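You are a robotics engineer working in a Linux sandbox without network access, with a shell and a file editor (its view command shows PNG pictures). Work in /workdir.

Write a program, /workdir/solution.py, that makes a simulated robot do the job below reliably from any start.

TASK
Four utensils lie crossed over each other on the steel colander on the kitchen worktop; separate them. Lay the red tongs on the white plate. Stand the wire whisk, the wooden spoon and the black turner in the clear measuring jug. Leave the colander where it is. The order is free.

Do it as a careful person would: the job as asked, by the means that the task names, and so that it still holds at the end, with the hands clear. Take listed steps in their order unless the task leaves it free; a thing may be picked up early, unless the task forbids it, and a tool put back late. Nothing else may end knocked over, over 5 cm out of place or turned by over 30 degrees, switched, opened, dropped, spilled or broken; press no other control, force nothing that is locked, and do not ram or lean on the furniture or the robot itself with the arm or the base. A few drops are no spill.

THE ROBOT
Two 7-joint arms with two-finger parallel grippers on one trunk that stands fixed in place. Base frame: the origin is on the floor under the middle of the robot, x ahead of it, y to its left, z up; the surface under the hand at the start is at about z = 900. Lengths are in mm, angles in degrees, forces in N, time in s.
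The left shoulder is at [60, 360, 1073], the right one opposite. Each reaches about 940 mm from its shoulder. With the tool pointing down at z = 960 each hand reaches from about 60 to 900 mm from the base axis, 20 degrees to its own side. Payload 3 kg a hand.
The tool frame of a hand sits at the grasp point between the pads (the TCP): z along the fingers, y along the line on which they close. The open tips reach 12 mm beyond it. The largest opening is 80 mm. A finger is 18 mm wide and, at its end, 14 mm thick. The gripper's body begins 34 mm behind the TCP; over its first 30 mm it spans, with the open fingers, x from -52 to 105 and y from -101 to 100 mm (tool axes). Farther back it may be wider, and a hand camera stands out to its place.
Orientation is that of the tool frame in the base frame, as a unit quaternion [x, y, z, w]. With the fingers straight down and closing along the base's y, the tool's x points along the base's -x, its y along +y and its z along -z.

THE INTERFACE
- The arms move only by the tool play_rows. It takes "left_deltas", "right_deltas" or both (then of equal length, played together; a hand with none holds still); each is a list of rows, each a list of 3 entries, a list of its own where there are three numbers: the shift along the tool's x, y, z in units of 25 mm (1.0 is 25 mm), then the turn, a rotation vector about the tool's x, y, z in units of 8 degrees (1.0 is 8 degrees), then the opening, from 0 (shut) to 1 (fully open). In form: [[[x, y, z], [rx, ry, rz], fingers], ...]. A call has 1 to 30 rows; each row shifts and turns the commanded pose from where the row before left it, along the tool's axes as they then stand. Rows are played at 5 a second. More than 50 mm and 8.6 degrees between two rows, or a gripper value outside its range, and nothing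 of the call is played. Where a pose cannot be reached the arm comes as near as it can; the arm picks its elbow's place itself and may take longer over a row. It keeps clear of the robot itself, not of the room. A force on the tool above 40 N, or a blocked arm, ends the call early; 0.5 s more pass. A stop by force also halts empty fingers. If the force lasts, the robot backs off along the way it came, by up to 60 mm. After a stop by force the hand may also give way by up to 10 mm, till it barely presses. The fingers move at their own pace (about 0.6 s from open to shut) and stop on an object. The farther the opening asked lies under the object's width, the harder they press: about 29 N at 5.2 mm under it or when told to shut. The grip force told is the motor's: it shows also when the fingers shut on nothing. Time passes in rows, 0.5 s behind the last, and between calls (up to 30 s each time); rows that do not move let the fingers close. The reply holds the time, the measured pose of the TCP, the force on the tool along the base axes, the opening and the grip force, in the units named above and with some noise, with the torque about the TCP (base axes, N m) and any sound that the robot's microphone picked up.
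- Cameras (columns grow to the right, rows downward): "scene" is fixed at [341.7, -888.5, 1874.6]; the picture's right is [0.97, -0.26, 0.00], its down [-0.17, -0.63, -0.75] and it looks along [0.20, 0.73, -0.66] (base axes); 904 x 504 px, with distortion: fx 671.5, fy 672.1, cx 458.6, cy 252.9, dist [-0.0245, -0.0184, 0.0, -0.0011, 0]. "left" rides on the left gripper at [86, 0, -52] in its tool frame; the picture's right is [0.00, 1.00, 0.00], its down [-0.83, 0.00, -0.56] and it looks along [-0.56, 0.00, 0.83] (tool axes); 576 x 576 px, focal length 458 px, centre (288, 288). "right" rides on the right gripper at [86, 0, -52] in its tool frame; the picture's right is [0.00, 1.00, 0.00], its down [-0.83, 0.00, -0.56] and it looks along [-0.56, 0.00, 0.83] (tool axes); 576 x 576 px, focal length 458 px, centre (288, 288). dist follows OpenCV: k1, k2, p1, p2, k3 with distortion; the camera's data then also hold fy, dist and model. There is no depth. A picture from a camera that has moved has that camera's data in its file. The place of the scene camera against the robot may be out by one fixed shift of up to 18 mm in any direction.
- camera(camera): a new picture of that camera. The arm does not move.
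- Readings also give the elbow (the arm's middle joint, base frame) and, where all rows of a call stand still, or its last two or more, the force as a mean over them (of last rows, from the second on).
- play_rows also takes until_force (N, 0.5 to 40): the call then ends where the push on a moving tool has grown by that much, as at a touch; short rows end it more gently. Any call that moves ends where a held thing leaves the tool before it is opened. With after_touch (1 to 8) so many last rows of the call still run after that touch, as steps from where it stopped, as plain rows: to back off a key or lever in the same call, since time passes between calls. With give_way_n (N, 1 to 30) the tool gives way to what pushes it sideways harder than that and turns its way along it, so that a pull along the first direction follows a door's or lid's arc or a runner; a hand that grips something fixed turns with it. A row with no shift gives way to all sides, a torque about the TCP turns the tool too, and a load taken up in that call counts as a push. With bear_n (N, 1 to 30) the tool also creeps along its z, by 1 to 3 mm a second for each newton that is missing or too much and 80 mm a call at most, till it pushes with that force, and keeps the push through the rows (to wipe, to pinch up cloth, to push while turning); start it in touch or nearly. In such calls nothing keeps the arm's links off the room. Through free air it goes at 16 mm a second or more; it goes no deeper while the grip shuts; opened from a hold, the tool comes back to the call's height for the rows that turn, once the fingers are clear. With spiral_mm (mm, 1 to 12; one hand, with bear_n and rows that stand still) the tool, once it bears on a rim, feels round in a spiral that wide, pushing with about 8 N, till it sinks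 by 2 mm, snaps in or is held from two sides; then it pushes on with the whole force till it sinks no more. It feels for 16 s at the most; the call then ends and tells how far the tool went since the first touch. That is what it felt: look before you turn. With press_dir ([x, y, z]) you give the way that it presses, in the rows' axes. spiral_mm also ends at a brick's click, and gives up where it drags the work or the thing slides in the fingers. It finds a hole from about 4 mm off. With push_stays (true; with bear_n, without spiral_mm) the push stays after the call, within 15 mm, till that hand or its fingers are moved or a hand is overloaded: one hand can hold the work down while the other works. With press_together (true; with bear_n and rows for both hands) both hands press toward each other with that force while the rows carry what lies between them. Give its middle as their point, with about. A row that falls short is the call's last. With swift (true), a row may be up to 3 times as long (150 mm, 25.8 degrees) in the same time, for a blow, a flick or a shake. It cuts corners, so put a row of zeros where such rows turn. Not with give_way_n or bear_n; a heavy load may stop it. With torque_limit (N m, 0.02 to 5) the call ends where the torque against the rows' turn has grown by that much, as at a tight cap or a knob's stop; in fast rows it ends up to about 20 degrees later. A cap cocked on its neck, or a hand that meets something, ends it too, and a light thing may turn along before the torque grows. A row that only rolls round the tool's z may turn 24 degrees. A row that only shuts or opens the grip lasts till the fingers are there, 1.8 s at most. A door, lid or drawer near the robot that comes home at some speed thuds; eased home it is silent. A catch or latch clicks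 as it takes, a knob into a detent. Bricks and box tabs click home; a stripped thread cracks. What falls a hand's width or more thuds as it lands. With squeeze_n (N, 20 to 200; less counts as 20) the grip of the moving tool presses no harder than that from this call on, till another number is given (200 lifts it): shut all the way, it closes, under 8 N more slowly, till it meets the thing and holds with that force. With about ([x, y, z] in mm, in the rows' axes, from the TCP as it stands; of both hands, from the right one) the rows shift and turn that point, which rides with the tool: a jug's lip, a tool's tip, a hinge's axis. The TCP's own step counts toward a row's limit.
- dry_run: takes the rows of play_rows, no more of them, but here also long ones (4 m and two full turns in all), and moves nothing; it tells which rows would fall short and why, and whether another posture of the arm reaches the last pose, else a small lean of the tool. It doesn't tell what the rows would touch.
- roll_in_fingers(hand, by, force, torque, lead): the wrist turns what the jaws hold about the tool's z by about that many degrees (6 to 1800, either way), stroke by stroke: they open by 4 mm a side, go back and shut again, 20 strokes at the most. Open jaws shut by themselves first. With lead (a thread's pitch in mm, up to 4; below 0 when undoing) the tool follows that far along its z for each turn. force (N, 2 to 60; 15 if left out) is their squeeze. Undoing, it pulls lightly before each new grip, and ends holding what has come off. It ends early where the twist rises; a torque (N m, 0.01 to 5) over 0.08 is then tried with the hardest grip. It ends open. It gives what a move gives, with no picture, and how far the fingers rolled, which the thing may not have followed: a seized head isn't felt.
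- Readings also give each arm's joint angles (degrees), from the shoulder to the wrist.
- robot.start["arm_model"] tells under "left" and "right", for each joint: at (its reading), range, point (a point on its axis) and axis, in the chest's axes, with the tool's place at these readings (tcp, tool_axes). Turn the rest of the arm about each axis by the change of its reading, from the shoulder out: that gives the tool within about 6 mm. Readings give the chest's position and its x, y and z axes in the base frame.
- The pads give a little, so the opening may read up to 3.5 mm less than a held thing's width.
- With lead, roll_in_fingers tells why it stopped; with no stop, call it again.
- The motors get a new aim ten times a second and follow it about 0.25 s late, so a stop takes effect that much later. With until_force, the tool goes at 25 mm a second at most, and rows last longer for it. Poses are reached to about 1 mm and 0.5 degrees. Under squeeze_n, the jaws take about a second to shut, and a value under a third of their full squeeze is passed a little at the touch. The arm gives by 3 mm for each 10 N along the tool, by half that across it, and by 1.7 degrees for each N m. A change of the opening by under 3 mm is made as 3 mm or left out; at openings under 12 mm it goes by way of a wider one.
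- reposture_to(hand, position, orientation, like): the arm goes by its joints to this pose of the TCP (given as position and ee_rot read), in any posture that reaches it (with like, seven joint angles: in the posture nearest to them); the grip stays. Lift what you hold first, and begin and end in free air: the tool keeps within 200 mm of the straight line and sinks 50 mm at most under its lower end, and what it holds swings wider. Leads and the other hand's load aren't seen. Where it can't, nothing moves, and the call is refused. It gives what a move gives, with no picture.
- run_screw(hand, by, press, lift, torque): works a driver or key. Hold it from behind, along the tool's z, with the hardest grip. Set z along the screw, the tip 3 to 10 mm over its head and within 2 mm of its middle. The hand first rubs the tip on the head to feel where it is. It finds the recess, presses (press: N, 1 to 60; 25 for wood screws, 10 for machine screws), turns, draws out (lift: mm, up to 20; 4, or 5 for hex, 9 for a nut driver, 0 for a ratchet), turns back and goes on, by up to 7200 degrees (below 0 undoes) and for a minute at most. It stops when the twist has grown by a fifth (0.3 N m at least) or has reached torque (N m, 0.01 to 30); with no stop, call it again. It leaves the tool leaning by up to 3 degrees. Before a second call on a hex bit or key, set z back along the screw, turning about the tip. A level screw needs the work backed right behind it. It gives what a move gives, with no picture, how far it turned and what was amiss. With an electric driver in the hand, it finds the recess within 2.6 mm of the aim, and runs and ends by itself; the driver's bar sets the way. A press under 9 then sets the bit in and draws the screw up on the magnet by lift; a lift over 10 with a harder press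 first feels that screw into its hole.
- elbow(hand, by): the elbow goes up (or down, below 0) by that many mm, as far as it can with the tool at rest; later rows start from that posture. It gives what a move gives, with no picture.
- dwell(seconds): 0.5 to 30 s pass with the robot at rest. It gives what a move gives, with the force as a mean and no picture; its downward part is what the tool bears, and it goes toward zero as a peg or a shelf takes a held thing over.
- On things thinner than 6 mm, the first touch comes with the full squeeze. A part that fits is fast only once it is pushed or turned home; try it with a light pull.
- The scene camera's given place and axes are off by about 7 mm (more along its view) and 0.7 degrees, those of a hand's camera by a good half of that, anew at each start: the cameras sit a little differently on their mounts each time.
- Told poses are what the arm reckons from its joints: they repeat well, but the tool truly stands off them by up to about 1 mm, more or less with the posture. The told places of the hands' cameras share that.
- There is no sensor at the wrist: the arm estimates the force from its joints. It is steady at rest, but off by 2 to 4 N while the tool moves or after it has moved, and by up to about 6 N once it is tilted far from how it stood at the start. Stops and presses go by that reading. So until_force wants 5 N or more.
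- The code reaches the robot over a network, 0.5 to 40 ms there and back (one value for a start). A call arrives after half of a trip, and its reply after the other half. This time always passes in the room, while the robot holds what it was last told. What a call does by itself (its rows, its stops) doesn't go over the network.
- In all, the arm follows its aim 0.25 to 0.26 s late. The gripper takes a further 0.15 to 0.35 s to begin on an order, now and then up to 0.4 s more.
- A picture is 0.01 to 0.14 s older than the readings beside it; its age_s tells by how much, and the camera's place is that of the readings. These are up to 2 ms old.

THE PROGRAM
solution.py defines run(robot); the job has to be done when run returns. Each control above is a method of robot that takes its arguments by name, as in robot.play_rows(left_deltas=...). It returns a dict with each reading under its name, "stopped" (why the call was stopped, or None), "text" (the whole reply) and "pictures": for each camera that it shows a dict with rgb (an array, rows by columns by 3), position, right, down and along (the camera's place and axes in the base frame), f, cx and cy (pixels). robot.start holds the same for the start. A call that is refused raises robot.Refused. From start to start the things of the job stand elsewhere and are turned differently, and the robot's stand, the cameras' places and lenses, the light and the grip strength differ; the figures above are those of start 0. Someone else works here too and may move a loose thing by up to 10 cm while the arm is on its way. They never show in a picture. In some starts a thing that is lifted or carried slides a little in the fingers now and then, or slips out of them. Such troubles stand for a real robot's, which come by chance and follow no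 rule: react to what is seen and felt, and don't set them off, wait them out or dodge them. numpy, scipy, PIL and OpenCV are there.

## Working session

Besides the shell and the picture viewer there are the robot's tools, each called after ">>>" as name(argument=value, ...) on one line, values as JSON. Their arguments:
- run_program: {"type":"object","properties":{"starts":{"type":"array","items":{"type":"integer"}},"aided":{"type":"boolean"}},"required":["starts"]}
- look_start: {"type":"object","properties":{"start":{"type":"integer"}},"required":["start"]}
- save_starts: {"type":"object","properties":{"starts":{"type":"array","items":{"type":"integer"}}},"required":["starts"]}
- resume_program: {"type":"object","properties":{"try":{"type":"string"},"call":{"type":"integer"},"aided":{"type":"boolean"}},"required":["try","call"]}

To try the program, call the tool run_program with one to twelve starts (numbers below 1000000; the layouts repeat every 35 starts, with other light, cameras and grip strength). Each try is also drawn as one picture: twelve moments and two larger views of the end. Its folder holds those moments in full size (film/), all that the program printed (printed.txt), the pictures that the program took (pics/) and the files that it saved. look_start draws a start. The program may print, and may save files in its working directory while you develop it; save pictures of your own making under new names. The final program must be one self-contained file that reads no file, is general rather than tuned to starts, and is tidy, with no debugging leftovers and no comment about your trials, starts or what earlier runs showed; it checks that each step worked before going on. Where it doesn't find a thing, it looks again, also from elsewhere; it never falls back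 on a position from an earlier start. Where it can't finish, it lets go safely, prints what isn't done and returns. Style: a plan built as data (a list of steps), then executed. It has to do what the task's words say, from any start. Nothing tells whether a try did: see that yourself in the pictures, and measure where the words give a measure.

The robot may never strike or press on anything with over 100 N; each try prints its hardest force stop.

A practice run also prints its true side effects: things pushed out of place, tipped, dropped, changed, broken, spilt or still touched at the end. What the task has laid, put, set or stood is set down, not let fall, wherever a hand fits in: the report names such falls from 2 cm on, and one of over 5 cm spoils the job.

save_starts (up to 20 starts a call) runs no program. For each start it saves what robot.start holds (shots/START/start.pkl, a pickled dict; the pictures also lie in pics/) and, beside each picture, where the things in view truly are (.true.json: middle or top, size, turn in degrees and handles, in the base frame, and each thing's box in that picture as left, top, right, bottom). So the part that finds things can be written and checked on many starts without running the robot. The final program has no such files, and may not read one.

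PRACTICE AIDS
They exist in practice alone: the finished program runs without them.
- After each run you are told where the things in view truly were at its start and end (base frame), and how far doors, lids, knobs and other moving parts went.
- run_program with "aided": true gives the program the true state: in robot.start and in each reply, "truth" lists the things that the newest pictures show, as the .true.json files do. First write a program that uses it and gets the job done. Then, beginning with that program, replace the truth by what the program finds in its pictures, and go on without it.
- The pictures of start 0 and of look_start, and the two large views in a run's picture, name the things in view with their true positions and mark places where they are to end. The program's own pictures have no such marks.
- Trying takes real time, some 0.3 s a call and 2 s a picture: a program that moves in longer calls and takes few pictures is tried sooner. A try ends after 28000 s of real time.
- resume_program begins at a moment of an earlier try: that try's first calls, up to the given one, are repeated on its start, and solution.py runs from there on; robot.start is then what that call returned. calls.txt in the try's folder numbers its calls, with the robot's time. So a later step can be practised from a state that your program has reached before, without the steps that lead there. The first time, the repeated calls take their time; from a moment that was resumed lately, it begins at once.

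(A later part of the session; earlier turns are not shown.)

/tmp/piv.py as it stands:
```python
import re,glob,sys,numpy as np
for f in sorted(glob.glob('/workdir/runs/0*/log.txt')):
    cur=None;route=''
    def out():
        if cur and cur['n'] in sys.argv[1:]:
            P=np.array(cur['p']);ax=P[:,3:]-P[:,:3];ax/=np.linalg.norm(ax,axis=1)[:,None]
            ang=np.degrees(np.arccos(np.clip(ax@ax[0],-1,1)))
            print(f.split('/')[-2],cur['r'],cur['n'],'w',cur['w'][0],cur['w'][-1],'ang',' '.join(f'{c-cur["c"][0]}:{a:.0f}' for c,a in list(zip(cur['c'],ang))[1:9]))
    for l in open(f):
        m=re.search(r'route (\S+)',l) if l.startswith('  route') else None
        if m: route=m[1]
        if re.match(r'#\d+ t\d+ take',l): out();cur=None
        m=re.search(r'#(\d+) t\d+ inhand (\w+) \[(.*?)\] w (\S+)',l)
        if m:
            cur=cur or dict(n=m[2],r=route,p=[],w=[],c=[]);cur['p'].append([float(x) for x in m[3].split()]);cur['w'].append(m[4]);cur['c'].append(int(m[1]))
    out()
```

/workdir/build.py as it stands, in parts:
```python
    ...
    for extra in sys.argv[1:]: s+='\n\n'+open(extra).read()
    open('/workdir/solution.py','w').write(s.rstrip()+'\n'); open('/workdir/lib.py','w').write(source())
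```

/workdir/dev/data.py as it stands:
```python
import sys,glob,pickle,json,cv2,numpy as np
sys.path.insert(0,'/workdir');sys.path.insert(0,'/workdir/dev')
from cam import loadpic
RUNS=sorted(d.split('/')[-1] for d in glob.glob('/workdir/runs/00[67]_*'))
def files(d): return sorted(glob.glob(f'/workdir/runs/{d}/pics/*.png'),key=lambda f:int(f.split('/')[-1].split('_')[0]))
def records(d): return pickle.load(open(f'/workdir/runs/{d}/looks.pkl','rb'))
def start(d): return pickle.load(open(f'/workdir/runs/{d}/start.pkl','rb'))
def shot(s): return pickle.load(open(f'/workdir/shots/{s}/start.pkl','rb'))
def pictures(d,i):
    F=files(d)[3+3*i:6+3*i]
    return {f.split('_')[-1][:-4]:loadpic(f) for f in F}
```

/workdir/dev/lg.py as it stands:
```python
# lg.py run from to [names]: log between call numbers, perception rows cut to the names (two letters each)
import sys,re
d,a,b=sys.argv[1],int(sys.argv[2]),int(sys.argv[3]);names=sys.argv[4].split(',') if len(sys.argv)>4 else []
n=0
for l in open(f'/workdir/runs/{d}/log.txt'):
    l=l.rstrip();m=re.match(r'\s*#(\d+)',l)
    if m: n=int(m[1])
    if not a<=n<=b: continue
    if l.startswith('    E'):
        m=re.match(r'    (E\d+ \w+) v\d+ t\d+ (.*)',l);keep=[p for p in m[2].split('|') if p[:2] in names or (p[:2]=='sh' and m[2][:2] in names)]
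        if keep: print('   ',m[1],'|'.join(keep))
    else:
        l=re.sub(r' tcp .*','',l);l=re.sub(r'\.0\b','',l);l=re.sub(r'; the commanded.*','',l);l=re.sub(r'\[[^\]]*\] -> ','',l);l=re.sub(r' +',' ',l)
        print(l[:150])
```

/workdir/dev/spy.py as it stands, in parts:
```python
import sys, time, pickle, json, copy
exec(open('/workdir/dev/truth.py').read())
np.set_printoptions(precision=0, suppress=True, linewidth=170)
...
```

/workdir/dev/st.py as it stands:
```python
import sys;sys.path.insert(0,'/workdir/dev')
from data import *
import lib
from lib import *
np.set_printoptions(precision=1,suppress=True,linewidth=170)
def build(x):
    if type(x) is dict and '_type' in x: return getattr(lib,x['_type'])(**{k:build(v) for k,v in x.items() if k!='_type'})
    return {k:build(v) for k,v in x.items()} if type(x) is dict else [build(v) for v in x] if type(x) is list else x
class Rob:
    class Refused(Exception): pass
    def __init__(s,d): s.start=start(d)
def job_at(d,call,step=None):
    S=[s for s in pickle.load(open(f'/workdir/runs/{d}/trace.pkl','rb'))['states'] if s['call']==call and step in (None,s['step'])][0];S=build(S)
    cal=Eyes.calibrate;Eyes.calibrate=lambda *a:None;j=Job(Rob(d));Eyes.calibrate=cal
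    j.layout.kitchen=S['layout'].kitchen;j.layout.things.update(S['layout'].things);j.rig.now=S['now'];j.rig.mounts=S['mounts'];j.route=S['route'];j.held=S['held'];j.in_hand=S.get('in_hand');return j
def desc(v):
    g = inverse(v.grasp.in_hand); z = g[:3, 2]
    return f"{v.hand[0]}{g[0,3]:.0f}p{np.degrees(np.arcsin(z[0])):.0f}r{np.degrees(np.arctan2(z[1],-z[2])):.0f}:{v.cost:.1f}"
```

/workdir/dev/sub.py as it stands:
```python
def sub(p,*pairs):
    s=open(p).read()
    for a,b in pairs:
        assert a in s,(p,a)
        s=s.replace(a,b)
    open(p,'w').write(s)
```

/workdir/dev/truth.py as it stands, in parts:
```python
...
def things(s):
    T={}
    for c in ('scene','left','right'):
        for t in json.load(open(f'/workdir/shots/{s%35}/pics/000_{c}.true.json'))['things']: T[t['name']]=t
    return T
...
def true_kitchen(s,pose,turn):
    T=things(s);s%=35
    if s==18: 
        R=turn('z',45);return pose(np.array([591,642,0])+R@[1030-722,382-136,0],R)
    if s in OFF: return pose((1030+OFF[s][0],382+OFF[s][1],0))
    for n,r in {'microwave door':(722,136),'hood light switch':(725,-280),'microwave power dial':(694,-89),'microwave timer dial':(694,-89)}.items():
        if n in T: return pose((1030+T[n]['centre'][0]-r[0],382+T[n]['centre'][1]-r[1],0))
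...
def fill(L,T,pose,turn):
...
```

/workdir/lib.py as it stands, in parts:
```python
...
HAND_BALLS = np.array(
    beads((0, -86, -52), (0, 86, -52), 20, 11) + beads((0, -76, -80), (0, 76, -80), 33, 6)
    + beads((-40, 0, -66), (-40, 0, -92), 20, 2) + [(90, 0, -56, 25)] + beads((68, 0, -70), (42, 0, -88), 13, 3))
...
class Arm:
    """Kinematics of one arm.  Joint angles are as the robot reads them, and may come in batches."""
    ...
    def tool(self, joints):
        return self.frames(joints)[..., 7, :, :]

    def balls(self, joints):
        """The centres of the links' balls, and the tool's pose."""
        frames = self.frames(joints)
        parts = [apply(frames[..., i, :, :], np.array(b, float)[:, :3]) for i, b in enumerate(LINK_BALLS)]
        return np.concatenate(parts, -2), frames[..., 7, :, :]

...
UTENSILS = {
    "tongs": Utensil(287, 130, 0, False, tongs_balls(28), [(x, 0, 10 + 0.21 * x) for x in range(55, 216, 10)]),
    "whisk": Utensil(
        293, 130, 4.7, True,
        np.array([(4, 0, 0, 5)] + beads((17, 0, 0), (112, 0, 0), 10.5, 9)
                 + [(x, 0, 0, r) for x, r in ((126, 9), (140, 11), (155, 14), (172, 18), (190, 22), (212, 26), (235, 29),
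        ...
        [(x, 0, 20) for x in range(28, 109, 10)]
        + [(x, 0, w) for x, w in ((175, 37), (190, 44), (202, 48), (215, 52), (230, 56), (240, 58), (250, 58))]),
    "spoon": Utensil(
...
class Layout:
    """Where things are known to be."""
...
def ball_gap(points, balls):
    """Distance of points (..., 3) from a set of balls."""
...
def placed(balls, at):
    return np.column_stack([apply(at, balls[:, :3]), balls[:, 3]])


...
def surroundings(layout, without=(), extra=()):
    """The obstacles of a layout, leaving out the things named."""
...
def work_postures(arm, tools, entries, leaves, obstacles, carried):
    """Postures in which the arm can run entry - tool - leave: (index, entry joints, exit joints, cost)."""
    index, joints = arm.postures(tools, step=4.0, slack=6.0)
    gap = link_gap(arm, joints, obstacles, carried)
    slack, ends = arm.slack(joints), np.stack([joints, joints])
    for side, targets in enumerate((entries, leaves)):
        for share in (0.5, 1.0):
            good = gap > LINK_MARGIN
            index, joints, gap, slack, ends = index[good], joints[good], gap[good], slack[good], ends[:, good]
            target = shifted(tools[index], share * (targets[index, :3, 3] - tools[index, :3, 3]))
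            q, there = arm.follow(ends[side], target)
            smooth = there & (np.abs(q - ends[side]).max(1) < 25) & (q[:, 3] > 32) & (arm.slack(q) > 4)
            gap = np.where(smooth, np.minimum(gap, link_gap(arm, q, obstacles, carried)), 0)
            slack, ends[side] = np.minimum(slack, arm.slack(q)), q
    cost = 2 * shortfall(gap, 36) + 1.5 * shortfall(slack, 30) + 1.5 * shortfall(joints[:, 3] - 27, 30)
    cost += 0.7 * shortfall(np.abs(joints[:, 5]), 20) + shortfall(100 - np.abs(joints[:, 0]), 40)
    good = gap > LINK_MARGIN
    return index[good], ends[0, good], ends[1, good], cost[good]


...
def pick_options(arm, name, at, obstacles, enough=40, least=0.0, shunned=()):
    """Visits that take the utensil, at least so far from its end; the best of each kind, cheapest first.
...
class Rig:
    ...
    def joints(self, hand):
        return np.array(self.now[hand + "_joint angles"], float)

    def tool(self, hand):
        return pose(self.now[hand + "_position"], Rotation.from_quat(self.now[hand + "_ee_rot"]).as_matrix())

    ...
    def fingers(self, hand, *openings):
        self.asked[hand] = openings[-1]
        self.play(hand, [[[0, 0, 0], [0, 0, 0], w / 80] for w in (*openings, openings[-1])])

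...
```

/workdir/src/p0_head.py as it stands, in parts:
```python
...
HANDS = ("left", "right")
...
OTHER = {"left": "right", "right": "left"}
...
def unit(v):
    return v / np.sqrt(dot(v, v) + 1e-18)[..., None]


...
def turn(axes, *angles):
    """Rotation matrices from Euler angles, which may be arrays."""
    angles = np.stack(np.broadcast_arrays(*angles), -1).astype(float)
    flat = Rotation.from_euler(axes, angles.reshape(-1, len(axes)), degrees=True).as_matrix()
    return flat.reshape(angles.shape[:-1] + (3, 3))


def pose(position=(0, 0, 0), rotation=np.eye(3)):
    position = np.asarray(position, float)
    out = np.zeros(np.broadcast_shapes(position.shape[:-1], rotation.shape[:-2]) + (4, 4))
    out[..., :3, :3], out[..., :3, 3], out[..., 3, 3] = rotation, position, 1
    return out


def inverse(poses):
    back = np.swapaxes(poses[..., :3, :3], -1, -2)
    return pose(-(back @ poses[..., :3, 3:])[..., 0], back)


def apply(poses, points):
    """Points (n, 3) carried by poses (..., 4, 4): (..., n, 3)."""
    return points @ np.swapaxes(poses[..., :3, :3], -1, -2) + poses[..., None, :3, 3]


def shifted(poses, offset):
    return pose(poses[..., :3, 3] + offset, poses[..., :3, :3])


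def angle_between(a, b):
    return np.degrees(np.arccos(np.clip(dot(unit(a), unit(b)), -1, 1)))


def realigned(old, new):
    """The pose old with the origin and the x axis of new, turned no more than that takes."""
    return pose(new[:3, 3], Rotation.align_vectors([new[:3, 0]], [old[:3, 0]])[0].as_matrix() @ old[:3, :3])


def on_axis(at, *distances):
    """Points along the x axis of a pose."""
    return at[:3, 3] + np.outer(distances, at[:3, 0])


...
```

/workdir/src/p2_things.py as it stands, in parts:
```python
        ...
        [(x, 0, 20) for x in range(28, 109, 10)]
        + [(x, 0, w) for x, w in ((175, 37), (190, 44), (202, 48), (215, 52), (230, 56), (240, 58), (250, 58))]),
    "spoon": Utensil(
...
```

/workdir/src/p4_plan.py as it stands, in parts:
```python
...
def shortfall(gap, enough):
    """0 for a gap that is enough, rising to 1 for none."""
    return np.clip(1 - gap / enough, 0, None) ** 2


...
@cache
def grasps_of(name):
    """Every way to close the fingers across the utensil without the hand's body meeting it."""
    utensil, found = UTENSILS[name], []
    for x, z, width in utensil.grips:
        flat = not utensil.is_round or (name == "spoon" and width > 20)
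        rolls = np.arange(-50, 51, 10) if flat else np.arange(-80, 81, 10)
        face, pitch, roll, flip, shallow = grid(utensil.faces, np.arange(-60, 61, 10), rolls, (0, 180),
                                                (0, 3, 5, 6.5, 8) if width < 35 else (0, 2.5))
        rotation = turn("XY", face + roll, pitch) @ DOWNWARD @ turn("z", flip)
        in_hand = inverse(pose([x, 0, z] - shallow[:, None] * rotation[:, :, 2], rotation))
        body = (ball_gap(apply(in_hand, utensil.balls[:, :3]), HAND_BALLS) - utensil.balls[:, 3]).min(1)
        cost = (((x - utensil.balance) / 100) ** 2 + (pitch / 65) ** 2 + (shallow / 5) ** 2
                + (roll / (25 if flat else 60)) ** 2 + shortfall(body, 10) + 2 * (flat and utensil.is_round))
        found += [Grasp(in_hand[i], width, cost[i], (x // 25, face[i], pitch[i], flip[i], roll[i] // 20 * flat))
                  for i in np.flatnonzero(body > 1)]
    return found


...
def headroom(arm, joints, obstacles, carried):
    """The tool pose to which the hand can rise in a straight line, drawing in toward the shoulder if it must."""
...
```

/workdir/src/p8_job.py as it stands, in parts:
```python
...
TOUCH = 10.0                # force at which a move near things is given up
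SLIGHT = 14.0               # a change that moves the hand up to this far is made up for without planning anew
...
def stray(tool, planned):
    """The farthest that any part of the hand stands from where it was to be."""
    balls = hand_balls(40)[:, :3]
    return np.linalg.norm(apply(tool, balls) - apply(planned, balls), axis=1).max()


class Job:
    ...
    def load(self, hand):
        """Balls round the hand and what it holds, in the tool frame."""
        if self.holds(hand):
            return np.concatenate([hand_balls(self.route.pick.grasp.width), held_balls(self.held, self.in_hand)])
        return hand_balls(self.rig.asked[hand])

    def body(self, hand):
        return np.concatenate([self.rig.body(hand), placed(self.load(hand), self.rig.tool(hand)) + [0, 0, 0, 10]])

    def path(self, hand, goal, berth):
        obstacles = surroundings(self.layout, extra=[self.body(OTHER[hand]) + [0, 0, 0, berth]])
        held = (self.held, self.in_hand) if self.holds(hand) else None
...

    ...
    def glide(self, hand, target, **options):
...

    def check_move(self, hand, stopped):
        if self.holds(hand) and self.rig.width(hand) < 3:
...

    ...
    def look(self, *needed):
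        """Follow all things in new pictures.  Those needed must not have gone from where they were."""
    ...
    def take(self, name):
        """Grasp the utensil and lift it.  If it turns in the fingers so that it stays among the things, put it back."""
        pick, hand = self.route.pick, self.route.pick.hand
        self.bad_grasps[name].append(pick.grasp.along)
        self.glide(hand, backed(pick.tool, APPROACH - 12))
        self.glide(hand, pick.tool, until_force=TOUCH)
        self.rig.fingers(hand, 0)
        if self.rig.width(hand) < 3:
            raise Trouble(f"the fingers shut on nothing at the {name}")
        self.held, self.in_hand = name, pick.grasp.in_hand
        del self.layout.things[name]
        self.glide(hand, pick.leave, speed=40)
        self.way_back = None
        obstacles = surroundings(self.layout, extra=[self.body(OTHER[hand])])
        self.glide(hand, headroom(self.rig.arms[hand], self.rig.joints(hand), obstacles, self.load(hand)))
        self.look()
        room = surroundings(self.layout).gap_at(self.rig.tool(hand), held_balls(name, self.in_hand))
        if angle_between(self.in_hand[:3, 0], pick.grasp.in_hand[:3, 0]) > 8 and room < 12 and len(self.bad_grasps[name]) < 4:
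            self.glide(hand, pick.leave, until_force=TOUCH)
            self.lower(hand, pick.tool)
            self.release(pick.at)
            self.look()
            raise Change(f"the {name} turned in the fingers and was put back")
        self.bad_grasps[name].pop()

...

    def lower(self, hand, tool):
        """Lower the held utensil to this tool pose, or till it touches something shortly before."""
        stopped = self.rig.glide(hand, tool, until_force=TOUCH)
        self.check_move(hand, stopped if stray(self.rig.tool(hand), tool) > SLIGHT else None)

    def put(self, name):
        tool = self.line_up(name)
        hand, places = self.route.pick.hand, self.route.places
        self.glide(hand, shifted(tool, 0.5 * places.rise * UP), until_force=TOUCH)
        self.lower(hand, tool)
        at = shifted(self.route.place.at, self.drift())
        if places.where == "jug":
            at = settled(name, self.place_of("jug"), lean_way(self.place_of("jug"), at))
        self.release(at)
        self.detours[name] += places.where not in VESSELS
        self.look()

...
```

```bash
cd /workdir; python3 dev/lg.py 011_start4 0 175 wh | head -90
```

```text
#0 t0 survey
    E1 upd wh e5,20 q51/4.4>18/4.5
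    E2 adj wh e6,19 q
#11 t18 choose_route tongs
 CHANGE no hand can take the tongs now
#11 t18 choose_route whisk
 route l240p0r-20:1.8 jug 2.1 cpu 11
#11 t18 approach whisk
    E3 fol wh e6,19 q56/2.1
#20 t58 take whisk
 #24 t68 inhand whisk [-177. 2. 42. -96. 4. 30.] w 51.8
 #25 t70 inhand whisk [-149. 1. 109. -82. 3. 66.] w 51.4
    E4 fin wh e3,14 q53/1.5|shift [ 42.   1. 139. -12.   1. -30.]
 #29 t78 play_rows moved tongs [916, -59, 1048] z [1027, 1069] yaw 90
 #29 t78 inhand whisk [-167. 18. 81. -93. 12. 51.] w 50.7
 #29 t78 play_rows moved spoon [891, -7, 1032] z [1023, 1041] yaw -179
 #29 t78 play_rows moved turner [891, -83, 1032] z [1019, 1044] yaw 169
 #30 STOPPED stopped in row 4 (left hand): the force on the tool changed by as much as was asked
 #30 t81 play_rows moved tongs [916, -96, 1049] z [1028, 1069] yaw 75
 #30 t81 inhand whisk [-181. 24. 34. -101. 16. 26.] w 50.7
 #30 t81 play_rows moved spoon [905, -38, 1033] z [1020, 1047] yaw 165
 #30 t81 play_rows moved turner [885, -112, 1032] z [1019, 1044] yaw 154
 #30 t81 play_rows moved colander [889, -96, 962] z [900, 1025] yaw 165
 #31 t82 play_rows moved whisk [820, -65, 1041] z [951, 1130] yaw 115
 #32 t84 play_rows moved whisk [823, -121, 1020] z [904, 1135] yaw 178
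    E6 fol wh! e169,203 q6/2.0>11/2.2
 CHANGE the whisk turned in the fingers and was put back
 width 79.5 of 58
#35 t84 choose_route whisk
 route r190p0r-10:2.7 jug 2.5 cpu 8
#35 t84 approach whisk
 #45 t129 reposture_to moved tongs [920, -84, 1049] z [1027, 1070] yaw 70
 #45 t129 reposture_to moved whisk [827, -94, 1017] z [904, 1129] yaw 161
 #45 t129 reposture_to moved spoon [913, -25, 1033] z [1020, 1045] yaw 156
 #45 t129 reposture_to moved turner [891, -93, 1032] z [1020, 1044] yaw 145
 #46 t130 reposture_to moved tongs [926, -72, 1049] z [1025, 1072] yaw 65
 #46 t130 reposture_to moved whisk [831, -76, 1017] z [905, 1129] yaw 146
 #46 t130 reposture_to moved spoon [927, -10, 1031] z [1018, 1045] yaw 145
 #46 t130 reposture_to moved turner [897, -78, 1032] z [1020, 1045] yaw 138
 #47 t131 reposture_to moved tongs [929, -69, 1049] z [1025, 1072] yaw 64
 #47 t131 reposture_to moved whisk [833, -71, 1016] z [905, 1128] yaw 140
 #47 t131 reposture_to moved spoon [931, -7, 1032] z [1017, 1046] yaw 143
 #47 t131 reposture_to moved turner [901, -74, 1033] z [1020, 1045] yaw 135
 #51 t132 camera moved whisk [833, -68, 1016] z [903, 1129] yaw 138
    E7 fol wh! e148,76 q9/2.0>12/1.7
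 TROUBLE the whisk is no longer where it was
#53 t142 survey
    E9 upd wh e16,22 m151 q15/3.9>28/2.8>19/3.1>24/3.8>11/1.8>25/1.0>10/2.7>29/2.9>22/3.0
    E10 adj wh e15,22 q
#69 t164 choose_route tongs
 route r75p40r-10:1 plate 2.1 cpu 2
#69 t164 approach tongs
    E11 fol wh e15,22 q20/1.2>10/1.4
#81 t209 take tongs
 #84 t220 play_rows moved tongs [943, -75, 1050] z [1026, 1073] yaw 56
 #84 t220 play_rows moved spoon [936, -9, 1031] z [1019, 1044] yaw 142
 #85 t222 inhand tongs [-34. -13. 33. -60. -2. 54.] w 14.4
    E13 fol wh e16,22 q23/1.1>19/1.7
 width 14.4 of 25.75
#89 t224 put tongs
 #93 t262 inhand tongs [-32. -12. 34. -57. -2. 57.] w 14.4
    E15 fol wh e16,22 q23/0.9>15/1.5
    E17 fol wh e16,22 q24/0.9>15/1.4
 #104 t278 play_rows moved tongs [684, 219, 939] z [924, 954] yaw 0
    E18 fol wh e16,22 q23/0.9>17/1.4
#108 t280 inspect tongs
    E19 fol wh e16,22 q23/1.0>17/1.4
#114 t290 choose_route spoon
 CHANGE no hand can take the spoon now
 route r75p40r-10:1 plate 2.1 cpu 4
#114 t290 choose_route whisk
 route r202p-10r-20:2.7 jug 2.2 cpu 6
#114 t290 approach whisk
    E20 fol wh e17,21 q24/1.4>20/1.6
#125 t322 take whisk
 #129 t333 inhand whisk [-131. -7. 55. -56. 3. 24.] w 47
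    E21 fin wh e37,52 q24/1.2|shift [-9.  2. 16. -7.  1. 29.]
 width 47 of 48
#133 t334 put whisk
#133 t334 choose_place whisk
 route r202p-10r-20:2.7 jug 2.1 cpu 3
 #135 t355 inhand whisk [-128. -8. 61. -55. 2. 27.] w 47
 #138 REFUSED it found no way there; nothing moved right [-39. 44. 41. 77. 87. 123. 95.] [ 25. -16. 23. 118. -4. 20. -199.] [-32. 45. 45. 68. 59. 88. 
    E23 fin wh e6,17 q57/1.8|shift [ 23. -10.  29.   2.   3. -47.]
#146 t369 choose_place whisk
 route r202p-10r-20:2.7 jug 1.3 cpu 3
 #149 t375 inhand whisk [-129. -7. 57. -55. 3. 26.] w 47
    E25 fin wh e8,20 q53/1.8|shift [-1.  0. -3.  1.  1.  0.]
    E27 fin wh e3,19 q49/1.8|shift [ 2. -4.  0.  2.  0.  1.]
 #161 t394 play_rows moved whisk [631, -207, 1029] z [883, 1174] yaw -52
```

```bash
cd /workdir; export OMP_NUM_THREADS=1 OPENBLAS_NUM_THREADS=1; python3 dev/ev.py 420 011_start4:4:whisk 011_start4:6:whisk; python3 /tmp/piv.py whisk
```

```text
006_start1 r245p0r30:3.1 whisk w 50.4 46.2 ang 1:9 3:9
006_start14 r230p20r10:2.3 whisk w 53.4 52.8 ang 1:2 2:1 4:3
006_start2 r216p-20r0:1.7 whisk w 53.4 53.4 ang 
006_start34 r95p10r0:0.2 whisk w 19.9 19.9 ang 
006_start34 r190p0r0:0.4 whisk w 41.2 40.8 ang 1:23
007_start35 l215p0r-20:1.2 whisk w 49.5 49.5 ang 
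007_start36 r250p0r30:3.4 whisk w 49.1 49.1 ang 
007_start37 r251p-20r0:2.1 whisk w 48.9 48.9 ang 
007_start38 r251p-30r50:3.1 whisk w 46.1 42.2 ang 3:0 5:2
007_start39 l240p0r-20:1.8 whisk w 52.9 52.9 ang 
007_start44 r230p0r20:1.8 whisk w 54.5 54.5 ang 
007_start50 r250p0r30:4.1 whisk w 47.8 47.8 ang 
007_start53 l240p-10r-20:1.9 whisk w 52.7 52.7 ang 
007_start57 r240p-10r-40:2.2 whisk w 54.2 54.2 ang 
007_start62 r75p30r0:0.8 whisk w 20.3 20.3 ang 
007_start62 l190p0r0:0.6 whisk w 40.3 40.3 ang 
008_start0 l190p0r-20:0.5 whisk w 41.0 41.0 ang 
008_start3 r250p0r40:2.7 whisk w 49.6 46.1 ang 3:1 6:3 16:4 21:5
008_start5 r230p-10r30:1.8 whisk w 54.2 54.2 ang 10:2 15:2
009_start13 r215p0r30:1.5 whisk w 51.7 51.6 ang 1:9 18:11 23:8
010_start1 r250p0r30:2.6 whisk w 49.0 47.3 ang 1:24 2:10 3:9 5:10 6:11 17:13
010_start10 r250p10r30:2.5 whisk w 47.9 46.9 ang 1:2 2:3 5:5 20:5 28:7
010_start2 r216p-20r20:2.1 whisk w 52.1 50.9 ang 21:1 29:4
010_start4 l240p0r-20:1.8 whisk w 51.4 51.4 ang 
010_start6 r230p0r-20:1.5 whisk w 52.8 52.8 ang 
010_start7 r230p10r30:1.6 whisk w 53.9 51.9 ang 1:23 2:14 3:12 4:8 5:9 6:20 19:19
010_start8 r215p0r30:1.5 whisk w 54.1 52.4 ang 1:2 5:4 16:1
010_start9 r215p0r30:1.1 whisk w 51.8 50.6 ang 2:1 4:6 15:5
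011_start4 l240p0r-20:1.8 whisk w 51.8 50.7 ang 1:24 5:15 6:8
011_start4 r202p-10r-20:2.7 whisk w 47.0 47.0 ang 6:2 20:0
011_start6 r240p0r-20:1.8 whisk w 51.9 51.9 ang 5:2 6:4
```

View /workdir/v/ov.png

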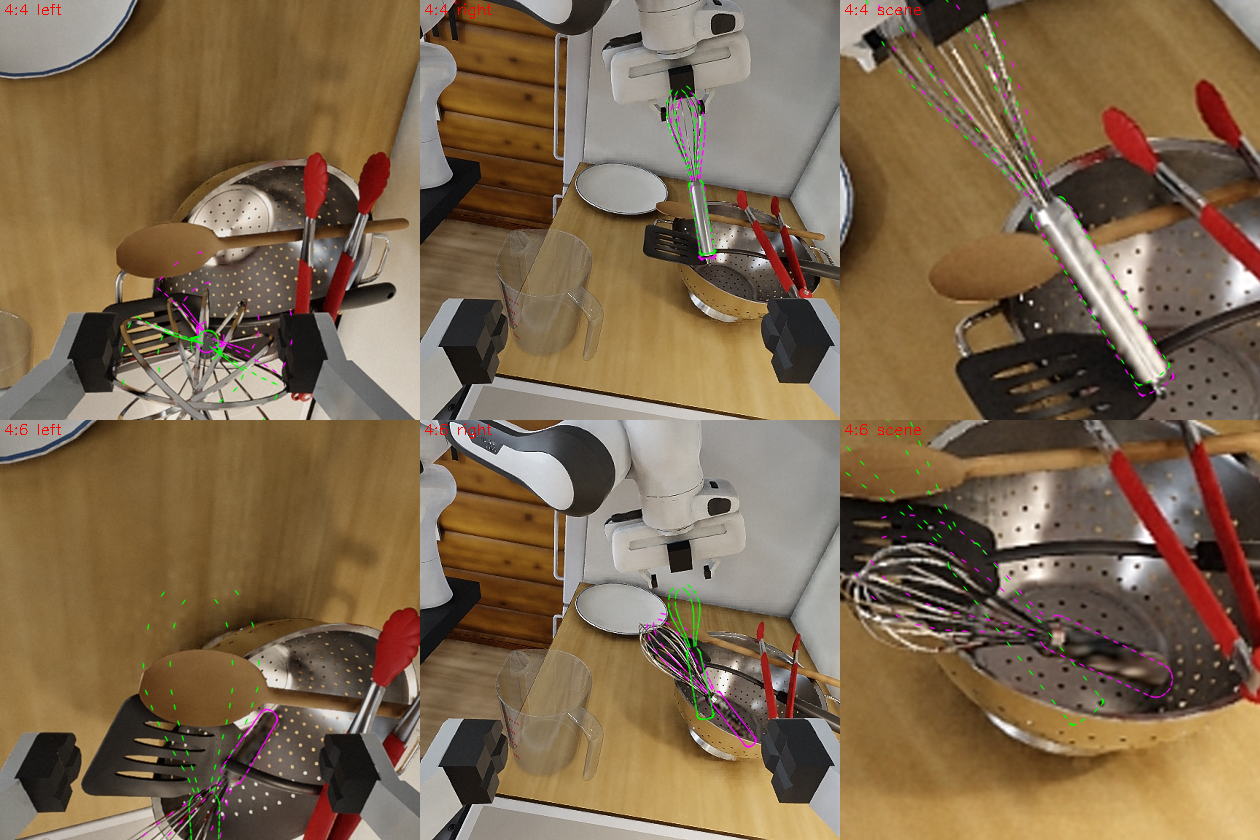

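```bash
cd /workdir; cat > /tmp/e3.py <<'EOF'
import sys; sys.path.insert(0,'/workdir/dev')
from sub import sub
sub('src/p4_plan.py',
('''@cache
def grasps_of(name):
''','''def body_gap(utensil, in_hand):
    """The gap between a held utensil and the hand's body."""
    return (ball_gap(apply(in_hand, utensil.balls[:, :3]), HAND_BALLS) - utensil.balls[:, 3]).min(-1)


def give(utensil, in_hand):
    """By how much its weight could turn a utensil in the fingers before it comes up against the hand's body."""
    downward, free = -np.sign(in_hand[:, 0, 3] + utensil.balance * in_hand[:, 0, 0]), np.zeros(len(in_hand))
    for angle in (12, 24, 36):
        some = np.flatnonzero(free == angle - 12)
        free[some] += 12 * (body_gap(utensil, pose(rotation=turn("y", angle * downward[some])) @ in_hand[some]) > -3)
    return free


@cache
def grasps_of(name):
'''),
('''        body = (ball_gap(apply(in_hand, utensil.balls[:, :3]), HAND_BALLS) - utensil.balls[:, 3]).min(1)
        cost = (((x - utensil.balance) / 100) ** 2 + (pitch / 65) ** 2 + (shallow / 5) ** 2
                + (roll / (25 if flat else 60)) ** 2 + shortfall(body, 10) + 2 * (flat and utensil.is_round))
''','''        body, lever = body_gap(utensil, in_hand), abs(x - utensil.balance)
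        cost = ((lever / 100) ** 2 + (pitch / 65) ** 2 + (shallow / 5) ** 2 + (roll / (25 if flat else 60)) ** 2
                + shortfall(body, 10) + 2 * (flat and utensil.is_round))
        if lever > 30:
            cost += min((lever - 30) / 80, 1) * (give(utensil, in_hand) / 22) ** 2
'''))
s=open('src/p8_job.py').read()
i=s.index("        obstacles = surroundings(self.layout, extra=[self.body(OTHER[hand])])\n        self.glide(hand, headroom");j=s.index("        self.bad_grasps[name].pop()")
s=s[:i]+'''        for _ in range(3):
            obstacles, before = surroundings(self.layout, extra=[self.body(OTHER[hand])]), self.in_hand
            self.glide(hand, headroom(self.rig.arms[hand], self.rig.joints(hand), obstacles, self.load(hand)))
            self.look()
            if angle_between(self.in_hand[:3, 0], before[:3, 0]) < 6:
                break
'''+s[j:]
s=s.replace('"""Grasp the utensil and lift it.  If it turns in the fingers so that it stays among the things, put it back."""','"""Grasp the utensil and lift it, the higher for as long as it sinks in the fingers."""')
i=s.index("    def lower(");j=s.index("    def put(");s=s[:i]+s[j:]
s=s.replace('''        self.lower(hand, tool)
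''','''        stopped = self.rig.glide(hand, tool, until_force=TOUCH)
        self.check_move(hand, stopped if stray(self.rig.tool(hand), tool) > SLIGHT else None)
''')
open('src/p8_job.py','w').write(s)
EOF
python3 /tmp/e3.py; python3 build.py dev/spy.py
cat > /tmp/t_give.py <<'EOF'
import sys,time;sys.path.insert(0,'/workdir/dev')
from st import *
for n in UTENSILS:
    t=time.time();G=grasps_of(n);print(n,len(G),time.time()-t)
G=grasps_of('whisk');U=UTENSILS['whisk']
for x in (175,190,202,215,230,240,250):
    row=[]
    for g in G:
        t=inverse(g.in_hand);z=t[:3,2]
        if abs(t[0,3]-x)<.01 and abs(z[1])<.01 and abs(t[2,3])<.01 and g.kind[3]==0: row.append(f"p{np.degrees(np.arcsin(z[0])):.0f}:g{give(U,g.in_hand[None])[0]:.0f}b{body_gap(U,g.in_hand):.0f}c{g.cost:.1f}")
    print(x,' '.join(row))
EOF
export OMP_NUM_THREADS=1 OPENBLAS_NUM_THREADS=1; python3 /tmp/t_give.py; python3 /tmp/piv.py tongs turner spoon | awk 'NF>7' | cut -c1-110 | tail -32
```

```text
tongs 6664 0.613431453704834
whisk 12784 0.3562741279602051
spoon 21634 0.8138303756713867
turner 25089 1.495701789855957
175 p10:g24b4c0.8 p0:g12b12c0.3 p-10:g12b10c0.3
190 p10:g24b4c1.2 p0:g12b10c0.5 p-10:g12b7c0.6
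202 p10:g24b4c1.5 p0:g24b7c1.2 p-10:g12b5c0.9
215 p10:g36b4c2.9 p0:g24b6c1.7 p-10:g12b3c1.4
230 p10:g36b4c3.7 p0:g24b3c2.5 p-10:g12b2c1.9
240 p10:g36b2c4.5 p0:g24b3c2.9 p-10:g24b2c3.0
250 p0:g36b3c4.6 p-10:g36b3c4.7 p-20:g24b2c3.3 p-30:g12b2c2.6
006_start1 r245p0r30:3.1 spoon w 10.4 10.3 ang 8:4
006_start14 r181p0r30:0.3 turner w 8.4 8.2 ang 6:2
006_start2 r213p-20r30:4.4 turner w 4.4 0.0 ang 1:12
007_start38 r180p10r30:1.0 spoon w 10.2 9.9 ang 9:0
007_start38 r181p-10r0:0.2 turner w 8.6 8.3 ang 4:3
007_start39 r74p20r-30:3.7 tongs w 14.8 14.8 ang 5:4
007_start44 r201p-10r0:0.4 turner w 8.5 8.5 ang 4:4 7:2
007_start50 r181p10r20:0.8 turner w 8.6 8.6 ang 5:2
007_start53 l181p10r20:1.3 turner w 8.5 8.5 ang 8:1
008_start0 l181p-30r0:0.3 spoon w 10.5 0.0 ang 1:1
008_start0 l201p-30r0:0.5 turner w 8.7 8.7 ang 1:4 4:7
008_start0 l258p-10r10:3.1 spoon w 46.9 46.2 ang 3:1
008_start3 r141p20r0:0.2 turner w 8.3 8.3 ang 16:2
008_start3 r202p-10r0:0.7 turner w 8.6 8.3 ang 2:3 3:5 5:4
010_start1 r48p30r30:5.6 spoon w 11.6 11.6 ang 4:5 5:8 8:10
010_start2 r201p-20r0:0.4 spoon w 10.1 9.9 ang 2:2 16:2
010_start4 r74p20r-30:2.6 tongs w 21.8 14.1 ang 1:5 2:31 3:31 5:18 13:36 18:16
010_start6 r74p20r-20:3.3 tongs w 14.2 14.2 ang 6:3
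010_start9 r202p-10r0:0.6 turner w 8.5 8.5 ang 17:1
011_start4 r75p40r-10:1.0 tongs w 14.4 14.4 ang 8:4
011_start4 r181p-10r-30:1.6 turner w 8.1 7.4 ang 6:1
```

```bash
cd /workdir; export OMP_NUM_THREADS=1 OPENBLAS_NUM_THREADS=1; cat dev/look0.py | head -40; cat dev/x3.py | head -40; python3 - <<'EOF'
import sys;sys.path.insert(0,'/workdir/dev')
from truth import *
import cv2
for s in (3,29,30,27,34,22,2):
    T=things(s);print(s,{k[:6]:(v['centre'],v['yaw']) for k,v in T.items() if k in ('colander','whisk','tongs','turner','wooden spoon','measuring jug','dinner plate')})
ims=[cv2.imread(f'/workdir/shots/{s}/pics/000_scene.png') for s in (29,30)]
cv2.imwrite('v/a.png',np.hstack([cv2.resize(i[60:360,250:700],None,fx=1.5,fy=1.5) for i in ims]))
EOF
```

```text
import sys,time;sys.path.insert(0,'/workdir/dev')
from data import *
from lib import *
import truth as TR
from replay import FOUND,err
np.set_printoptions(precision=1,suppress=True,linewidth=200)
class Fake:
    def __init__(s,k): s.start=shot(k)
    def camera(s,camera): return {'pictures':{camera:s.start['pictures'][camera]}}
def one(k):
    rig=Rig(Fake(k));lay=Layout();FOUND.clear();eyes=Eyes(rig,lay);eyes.renew_views();ok=eyes.find_kitchen()
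    out=f"{k} pads {[round(float(f.quality),2) for f in FOUND['pads']]} kq {FOUND['kitchen'][-1].quality:.2f}/{FOUND['kitchen'][-1].shown:.2f}"
    if not ok: return out+' NO KITCHEN'
    d=inverse(TR.true_kitchen(k,pose,turn))@lay.kitchen;out+=f" err {d[:2,3]} {np.degrees(d[1,0]):.1f}"
    eyes.update(VESSELS);T=TR.fill(Layout(),TR.things(k),pose,turn).things
    for n in VESSELS:
        out+=f" |{n[:2]} "+('NONE' if n not in lay.things else 'e%.0f,%.0f'%err(n,lay.things[n],T[n]) if n in T else 'notruth')+f" q{FOUND[n][-1].quality*100:.0f}/{FOUND[n][-1].shown:.1f}"
    return out
if __name__=='__main__':
    cv2.setNumThreads(1)
    for k in map(int,sys.argv[1:]) if len(sys.argv)>1 else range(37): print(one(k),flush=True)
import sys,time
exec(open('/workdir/dev/truth.py').read())
np.set_printoptions(precision=1,suppress=True,linewidth=150)
def tl(r):
    t=r['truth'];return {x['name']:x for x in (t if isinstance(t,list) else t['things'])}
def desc(v):
    g=inverse(v.grasp.in_hand);z=g[:3,2]
    return f"{v.hand[0]} s{g[0,3]:.0f} p{np.degrees(np.arcsin(z[0])):.0f} r{np.degrees(np.arctan2(z[1],-z[2])):.0f} c{v.cost:.1f}"
MODES={14:dict(whisk=False,turner=False,spoon=False),17:dict(whisk=True,turner=True,spoon=True),26:dict(whisk=False,turner=True,spoon=True),23:dict(whisk=True,turner=False,spoon=False)}
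def run(robot):
    rig=Rig(robot);rng=np.random.default_rng(0);T=tl(robot.start)
    s=[k for k in range(35) if all(np.abs(np.subtract(things(k)[n]['centre'],T[n]['centre'])).max()<4 for n in ('colander','measuring jug','dinner plate'))][0]
    L=fill(Layout(true_kitchen(s,pose,turn)),things(s),pose,turn);mode=MODES[s]
    other=lambda h:'left' if h=='right' else 'right'
    def show(tag,names=NAMES):
        t=tl(robot.camera(camera='scene'));fill(L,t,pose,turn)
        for k in list(names)+['measuring jug']:
            if k in t and (k not in NAMES or NAMES[k] in done):
                x=t[k];d=np.subtract(x['centre'],x['handles'][0]);print('   ',tag,k,x['centre'],x['foot_top_z'],'lean',round(float(angle_between(d,UP))),'tilt',x['tilt'])
    def travel(h,goal,n=None,g=None):
        O=surroundings(L,n,[rig.body(other(h))]);C=hand_balls(max(rig.asked[h],30)) if n is None else np.r_[hand_balls(g.width),held_balls(n,g)]
        A=rig.arms[h];m=min(18,full_gap(A,np.array([rig.joints(h),goal]),O,C).min()-1.5)
        p=find_path(A,rig.joints(h),goal,lambda j:full_gap(A,j,O,C)>m,rng)
        print('  travel',h,round(float(m)),p and len(p))
        r=rig.swing(h,p)
        if r: print('  STOP',r)
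    park={'left':np.array([-10,-50,0,130,0,100,-10.]),'right':np.array([-10,-50,0,130,0,100,-10.])}
    done=[]
    for h in HANDS: travel(h,park[h])
    for n in ('tongs','whisk','turner','spoon'):
        O=surroundings(L,n);G=grasps_of(n)
        V=sorted([v for h in HANDS for v in pick_options(rig.arms[h],n,L.utensils[n],O,G)],key=lambda v:v.cost)
        bare=Obstacles(L.kitchen,[v for v in O.vessels if v[1] is not (PLATE_WALL if n=='tongs' else JUG_WALL)],O.clusters)
        P=clear_places(n,*plate_places(L.plate),150,bare) if n=='tongs' else clear_places(n,*jug_places(n,L.jug,mode[n]),160,bare)
        W=[v for v in V if n=='tongs' or (inverse(v.grasp.in_hand)[0,3] if not mode[n] else UTENSILS[n].length-inverse(v.grasp.in_hand)[0,3])>175]
        best=None
        for v in W[:6]+W[6:120:6]:
            p=place_options(rig.arms[v.hand],n,v.grasp,P,O,v.exit)
            if p and (best is None or v.cost+p[0].cost<best[0]): best=(v.cost+p[0].cost,v,p[0])
        if not best: print(n,'NONE',len(V),len(W),len(P.poses));continue
3 {'tongs': ([839.0, -112.0, 1048.0], -99.0), 'dinner': ([663.0, 173.0, 912.0], -170.0), 'whisk': ([951.0, -131.0, 1044.0], -87.0), 'measur': ([624.0, -265.0, 972.0], -90.0), 'wooden': ([856.0, -169.0, 1032.0], -9.0), 'turner': ([870.0, -81.0, 1032.0], -9.0), 'coland': ([863.0, -120.0, 962.0], -9.0)}
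29 {'tongs': ([871.0, -135.0, 1048.0], -82.0), 'dinner': ([597.0, 173.0, 912.0], 71.0), 'whisk': ([984.0, -120.0, 1044.0], -71.0), 'measur': ([597.0, -62.0, 972.0], 2.0), 'wooden': ([904.0, -185.0, 1032.0], 8.0), 'turner': ([892.0, -97.0, 1032.0], 8.0), 'coland': ([897.0, -136.0, 962.0], 8.0)}
30 {'tongs': ([846.0, -135.0, 1048.0], -83.0), 'dinner': ([680.0, 145.0, 912.0], -90.0), 'whisk': ([959.0, -123.0, 1043.0], -74.0), 'measur': ([624.0, -265.0, 972.0], -90.0), 'wooden': ([878.0, -186.0, 1032.0], 7.0), 'turner': ([868.0, -98.0, 1032.0], 6.0), 'coland': ([872.0, -137.0, 962.0], 7.0)}
27 {'tongs': ([879.0, -5.0, 1048.0], 5.0), 'dinner': ([630.0, 195.0, 912.0], -90.0), 'whisk': ([872.0, 109.0, 1044.0], 15.0), 'measur': ([545.0, -203.0, 972.0], -93.0), 'wooden': ([931.0, 25.0, 1032.0], 95.0), 'turner': ([842.0, 18.0, 1032.0], 94.0), 'coland': ([882.0, 21.0, 962.0], 95.0)}
34 {'tongs': ([877.0, -140.0, 1048.0], 6.0), 'dinner': ([730.0, 195.0, 912.0], -90.0), 'whisk': ([867.0, -26.0, 1044.0], 17.0), 'measur': ([674.0, -215.0, 972.0], -90.0), 'wooden': ([928.0, -109.0, 1032.0], 96.0), 'turner': ([840.0, -117.0, 1032.0], 95.0), 'coland': ([879.0, -114.0, 962.0], 96.0)}
22 {'tongs': ([891.0, 16.0, 1048.0], 180.0), 'dinner': ([630.0, 145.0, 912.0], -90.0), 'whisk': ([888.0, -98.0, 1044.0], -169.0), 'measur': ([595.0, -150.0, 972.0], -122.0), 'wooden': ([837.0, -9.0, 1032.0], -90.0), 'turner': ([926.0, -10.0, 1032.0], -91.0), 'coland': ([886.0, -9.0, 962.0], -90.0)}
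2 {'tongs': ([932.0, -174.0, 1048.0], 170.0), 'dinner': ([730.0, 145.0, 912.0], -90.0), 'whisk': ([910.0, -286.0, 1044.0], -179.0), 'measur': ([666.0, -261.0, 972.0], 18.0), 'wooden': ([874.0, -189.0, 1032.0], -100.0), 'turner': ([962.0, -206.0, 1032.0], -100.0), 'coland': ([923.0, -198.0, 962.0], -100.0)}
```

View /workdir/v/a.png

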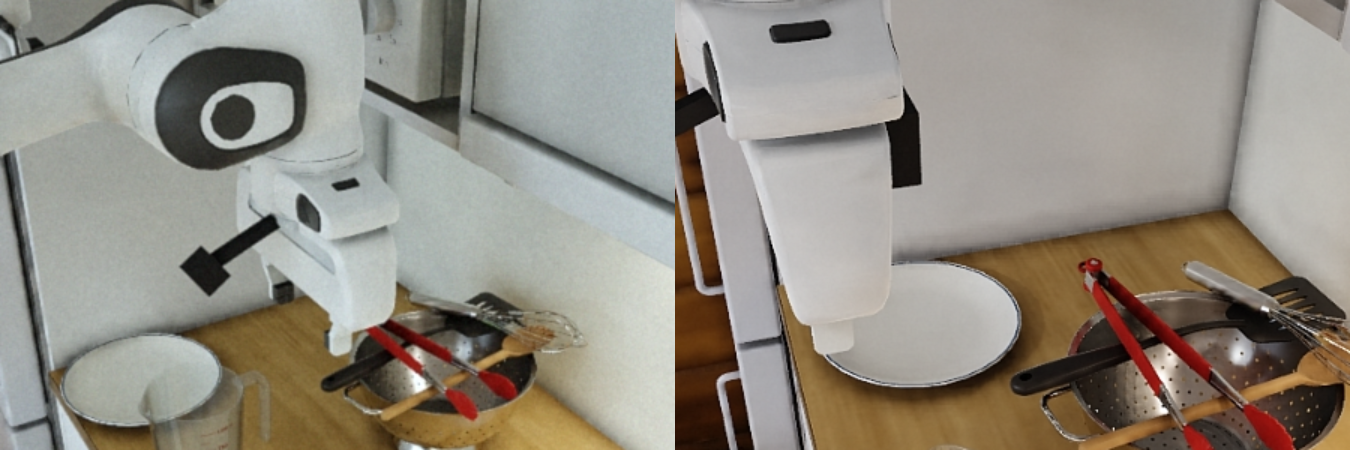

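```bash
cd /workdir; export OMP_NUM_THREADS=1 OPENBLAS_NUM_THREADS=1; cat > /tmp/tug1.py <<'EOF'
import sys,time;sys.path.insert(0,'/workdir/dev')
from st import *
import truth as TR
def lay(s): return TR.fill(Layout(TR.true_kitchen(s,pose,turn)),TR.things(s),pose,turn)
if __name__=='__main__':
  for s in (29,30):
    L=lay(s);arms={h:Arm(h,shot(s)) for h in HANDS};del L.things['tongs'];W=L.things['whisk']
    print(s,'whisk',on_axis(W,0,293))
    for n in ('spoon','turner'):
        b=placed(UTENSILS['whisk'].balls,W);g=ball_gap(b[:,:3],placed(UTENSILS[n].balls,L.things[n]))-b[:,3]
        o=placed(UTENSILS[n].balls,L.things[n]);g2=ball_gap(o[:,:3],b)-o[:,3]
        ax=on_axis(L.things[n],*np.arange(0,UTENSILS[n].length));r=np.hypot(*(ax-L.things['colander'][:3,3]).T[:2]);ins=np.flatnonzero(r<117)
        print('  on',n,'whisk x',UTENSILS['whisk'].balls[g.argmin(),0],'at',UTENSILS[n].balls[g2.argmin(),0],'rim crossings',ins[0],ins[-1])
    for name,pulls in (('both',(1,1)),('spoon',(1,0)),('turner',(0,1))):
        row=[]
        for d in (0,10,20,30,40,60):
            M=Layout(L.kitchen,dict(L.things))
            sh=[-d*k*L.things[n][:3,0] for n,k in zip(('spoon','turner'),pulls)]
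            for n,v in zip(('spoon','turner'),sh): M.things[n]=shifted(L.things[n],v)
            a,b=on_axis(W,190,95)+sh;x=unit(a-b);M.things['whisk']=realigned(W,pose(a-190*x,np.column_stack([x,x,x])))
            V=sorted([v for h in HANDS for v in pick_options(arms[h],'whisk',M.things['whisk'],surroundings(M,('whisk',)),10)],key=lambda v:v.cost)
            row.append(f"{d}:"+(desc(V[0]) if V else '-'))
        print('  ',name,*row)
EOF
python3 /tmp/tug1.py
```

```text
29 whisk [[ 944.9   19.2 1029.5]
 [1039.9 -256.5 1058.7]]
  on spoon whisk x 212.0 at 258.0 rim crossings 44 255
  on turner whisk x 76.375 at 252.0 rim crossings 53 272
   both 0:- 10:- 20:- 30:- 40:- 60:-
   spoon 0:- 10:- 20:- 30:- 40:- 60:r252p-40r20:3.2
   turner 0:- 10:- 20:- 30:- 40:l32p60r10:8.9 60:l35p60r0:4.9
30 whisk [[ 926.2   18.2 1028.6]
 [1006.5 -262.1 1057.6]]
  on spoon whisk x 212.0 at 258.0 rim crossings 44 255
  on turner whisk x 76.375 at 252.0 rim crossings 53 273
   both 0:- 10:l24p50r60:9.0 20:r250p-30r80:7.2 30:- 40:- 60:r230p0r30:4.7
   spoon 0:- 10:- 20:r230p-10r40:6.6 30:r240p-10r40:6.5 40:r241p-20r30:3.6 60:r250p-30r20:2.9
   turner 0:- 10:- 20:- 30:l42p50r10:8.5 40:l44p50r10:4.8 60:l38p50r0:4.7
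```

```bash
cd /workdir; export OMP_NUM_THREADS=1 OPENBLAS_NUM_THREADS=1; cat > /tmp/tug2.py <<'EOF'
import sys,time;sys.path.insert(0,'/workdir/dev');sys.path.insert(0,'/tmp')
src=open('/workdir/lib.py').read().replace("np.abs(q - ends[side]).max(1) < 25","np.abs(q - ends[side]).max(1) < 35").replace("((175, 37),","((135, 14), (145, 19), (155, 24), (165, 30), (175, 37),")
open('/tmp/libx.py','w').write(src)
import libx;sys.modules['lib']=libx
from tug1 import *
for s in (29,30):
    L=lay(s);arms={h:Arm(h,shot(s)) for h in HANDS};del L.things['tongs'];W=L.things['whisk']
    for gone in ((),('turner',),('spoon',),('turner','spoon')):
      row=[]
      for pulls in ((0,0),(35,0),(0,25),(0,45),(35,25),(35,45)):
            M=Layout(L.kitchen,dict(L.things))
            sh=[-k*L.things[n][:3,0] for n,k in zip(('spoon','turner'),pulls)]
            for n,v in zip(('spoon','turner'),sh): M.things[n]=shifted(L.things[n],v)
            for n in gone: del M.things[n]
            a,b=on_axis(W,212,76)+sh;x=unit(a-b);M.things['whisk']=realigned(W,pose(a-212*x,np.column_stack([x,x,x])))
            V=sorted([v for h in HANDS for v in pick_options(arms[h],'whisk',M.things['whisk'],surroundings(M,('whisk',)),10)],key=lambda v:v.cost)
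            row.append(f"{pulls}:"+(desc(V[0]) if V else '-'))
      print(s,gone,*row)
EOF
python3 /tmp/tug2.py
```

```text
29 () (0, 0):- (35, 0):- (0, 25):- (0, 45):l31p60r10:9.4 (35, 25):- (35, 45):-
29 ('turner',) (0, 0):- (35, 0):- (0, 25):r68p0r50:4.9 (0, 45):r88p10r50:1.8 (35, 25):r135p0r50:2.0 (35, 45):r98p-10r50:1.4
29 ('spoon',) (0, 0):- (35, 0):r215p-10r50:5.9 (0, 25):- (0, 45):l31p60r10:9.4 (35, 25):r166p-10r50:2.7 (35, 45):r165p0r50:1.4
29 ('turner', 'spoon') (0, 0):- (35, 0):r215p-10r50:5.8 (0, 25):r68p0r50:4.9 (0, 45):r88p0r50:1.5 (35, 25):r155p0r50:2.0 (35, 45):r135p0r50:1.1
30 () (0, 0):- (35, 0):r156p-10r40:2.0 (0, 25):- (0, 45):l43p50r10:5.6 (35, 25):r155p0r40:6.1 (35, 45):r163p20r40:5.7
30 ('turner',) (0, 0):r108p0r50:3.7 (35, 0):r145p-10r50:1.3 (0, 25):r98p0r50:1.1 (0, 45):r108p10r40:0.7 (35, 25):r145p0r40:0.7 (35, 45):r135p10r40:0.5
30 ('spoon',) (0, 0):r165p0r50:4.9 (35, 0):r175p-10r40:1.2 (0, 25):r165p0r50:1.7 (0, 45):r165p10r50:1.4 (35, 25):r175p0r40:0.9 (35, 45):r165p0r40:0.6
30 ('turner', 'spoon') (0, 0):r109p-20r60:3.5 (35, 0):r175p-10r40:1.2 (0, 25):r108p0r50:1.1 (0, 45):r108p10r40:0.7 (35, 25):r145p0r40:0.7 (35, 45):r135p0r40:0.5
```

```bash
cd /workdir; python3 - <<'EOF'
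import sys; sys.path.insert(0,'/workdir/dev')
from sub import sub
sub('src/p4_plan.py',("np.abs(q - ends[side]).max(1) < 25","np.abs(q - ends[side]).max(1) < 32"))
sub('src/p2_things.py',("        + [(x, 0, w) for x, w in ((175, 37), (190, 44), (202, 48), (215, 52), (230, 56), (240, 58), (250, 58))]),",
"        + [(x, 0, w) for x, w in ((140, 20), (152, 24), (164, 30), (175, 37), (190, 44), (202, 48), (215, 52), (230, 56),\n                                  (240, 58), (250, 58))]),"))
EOF
python3 build.py dev/spy.py
```

```text
(no output)
```

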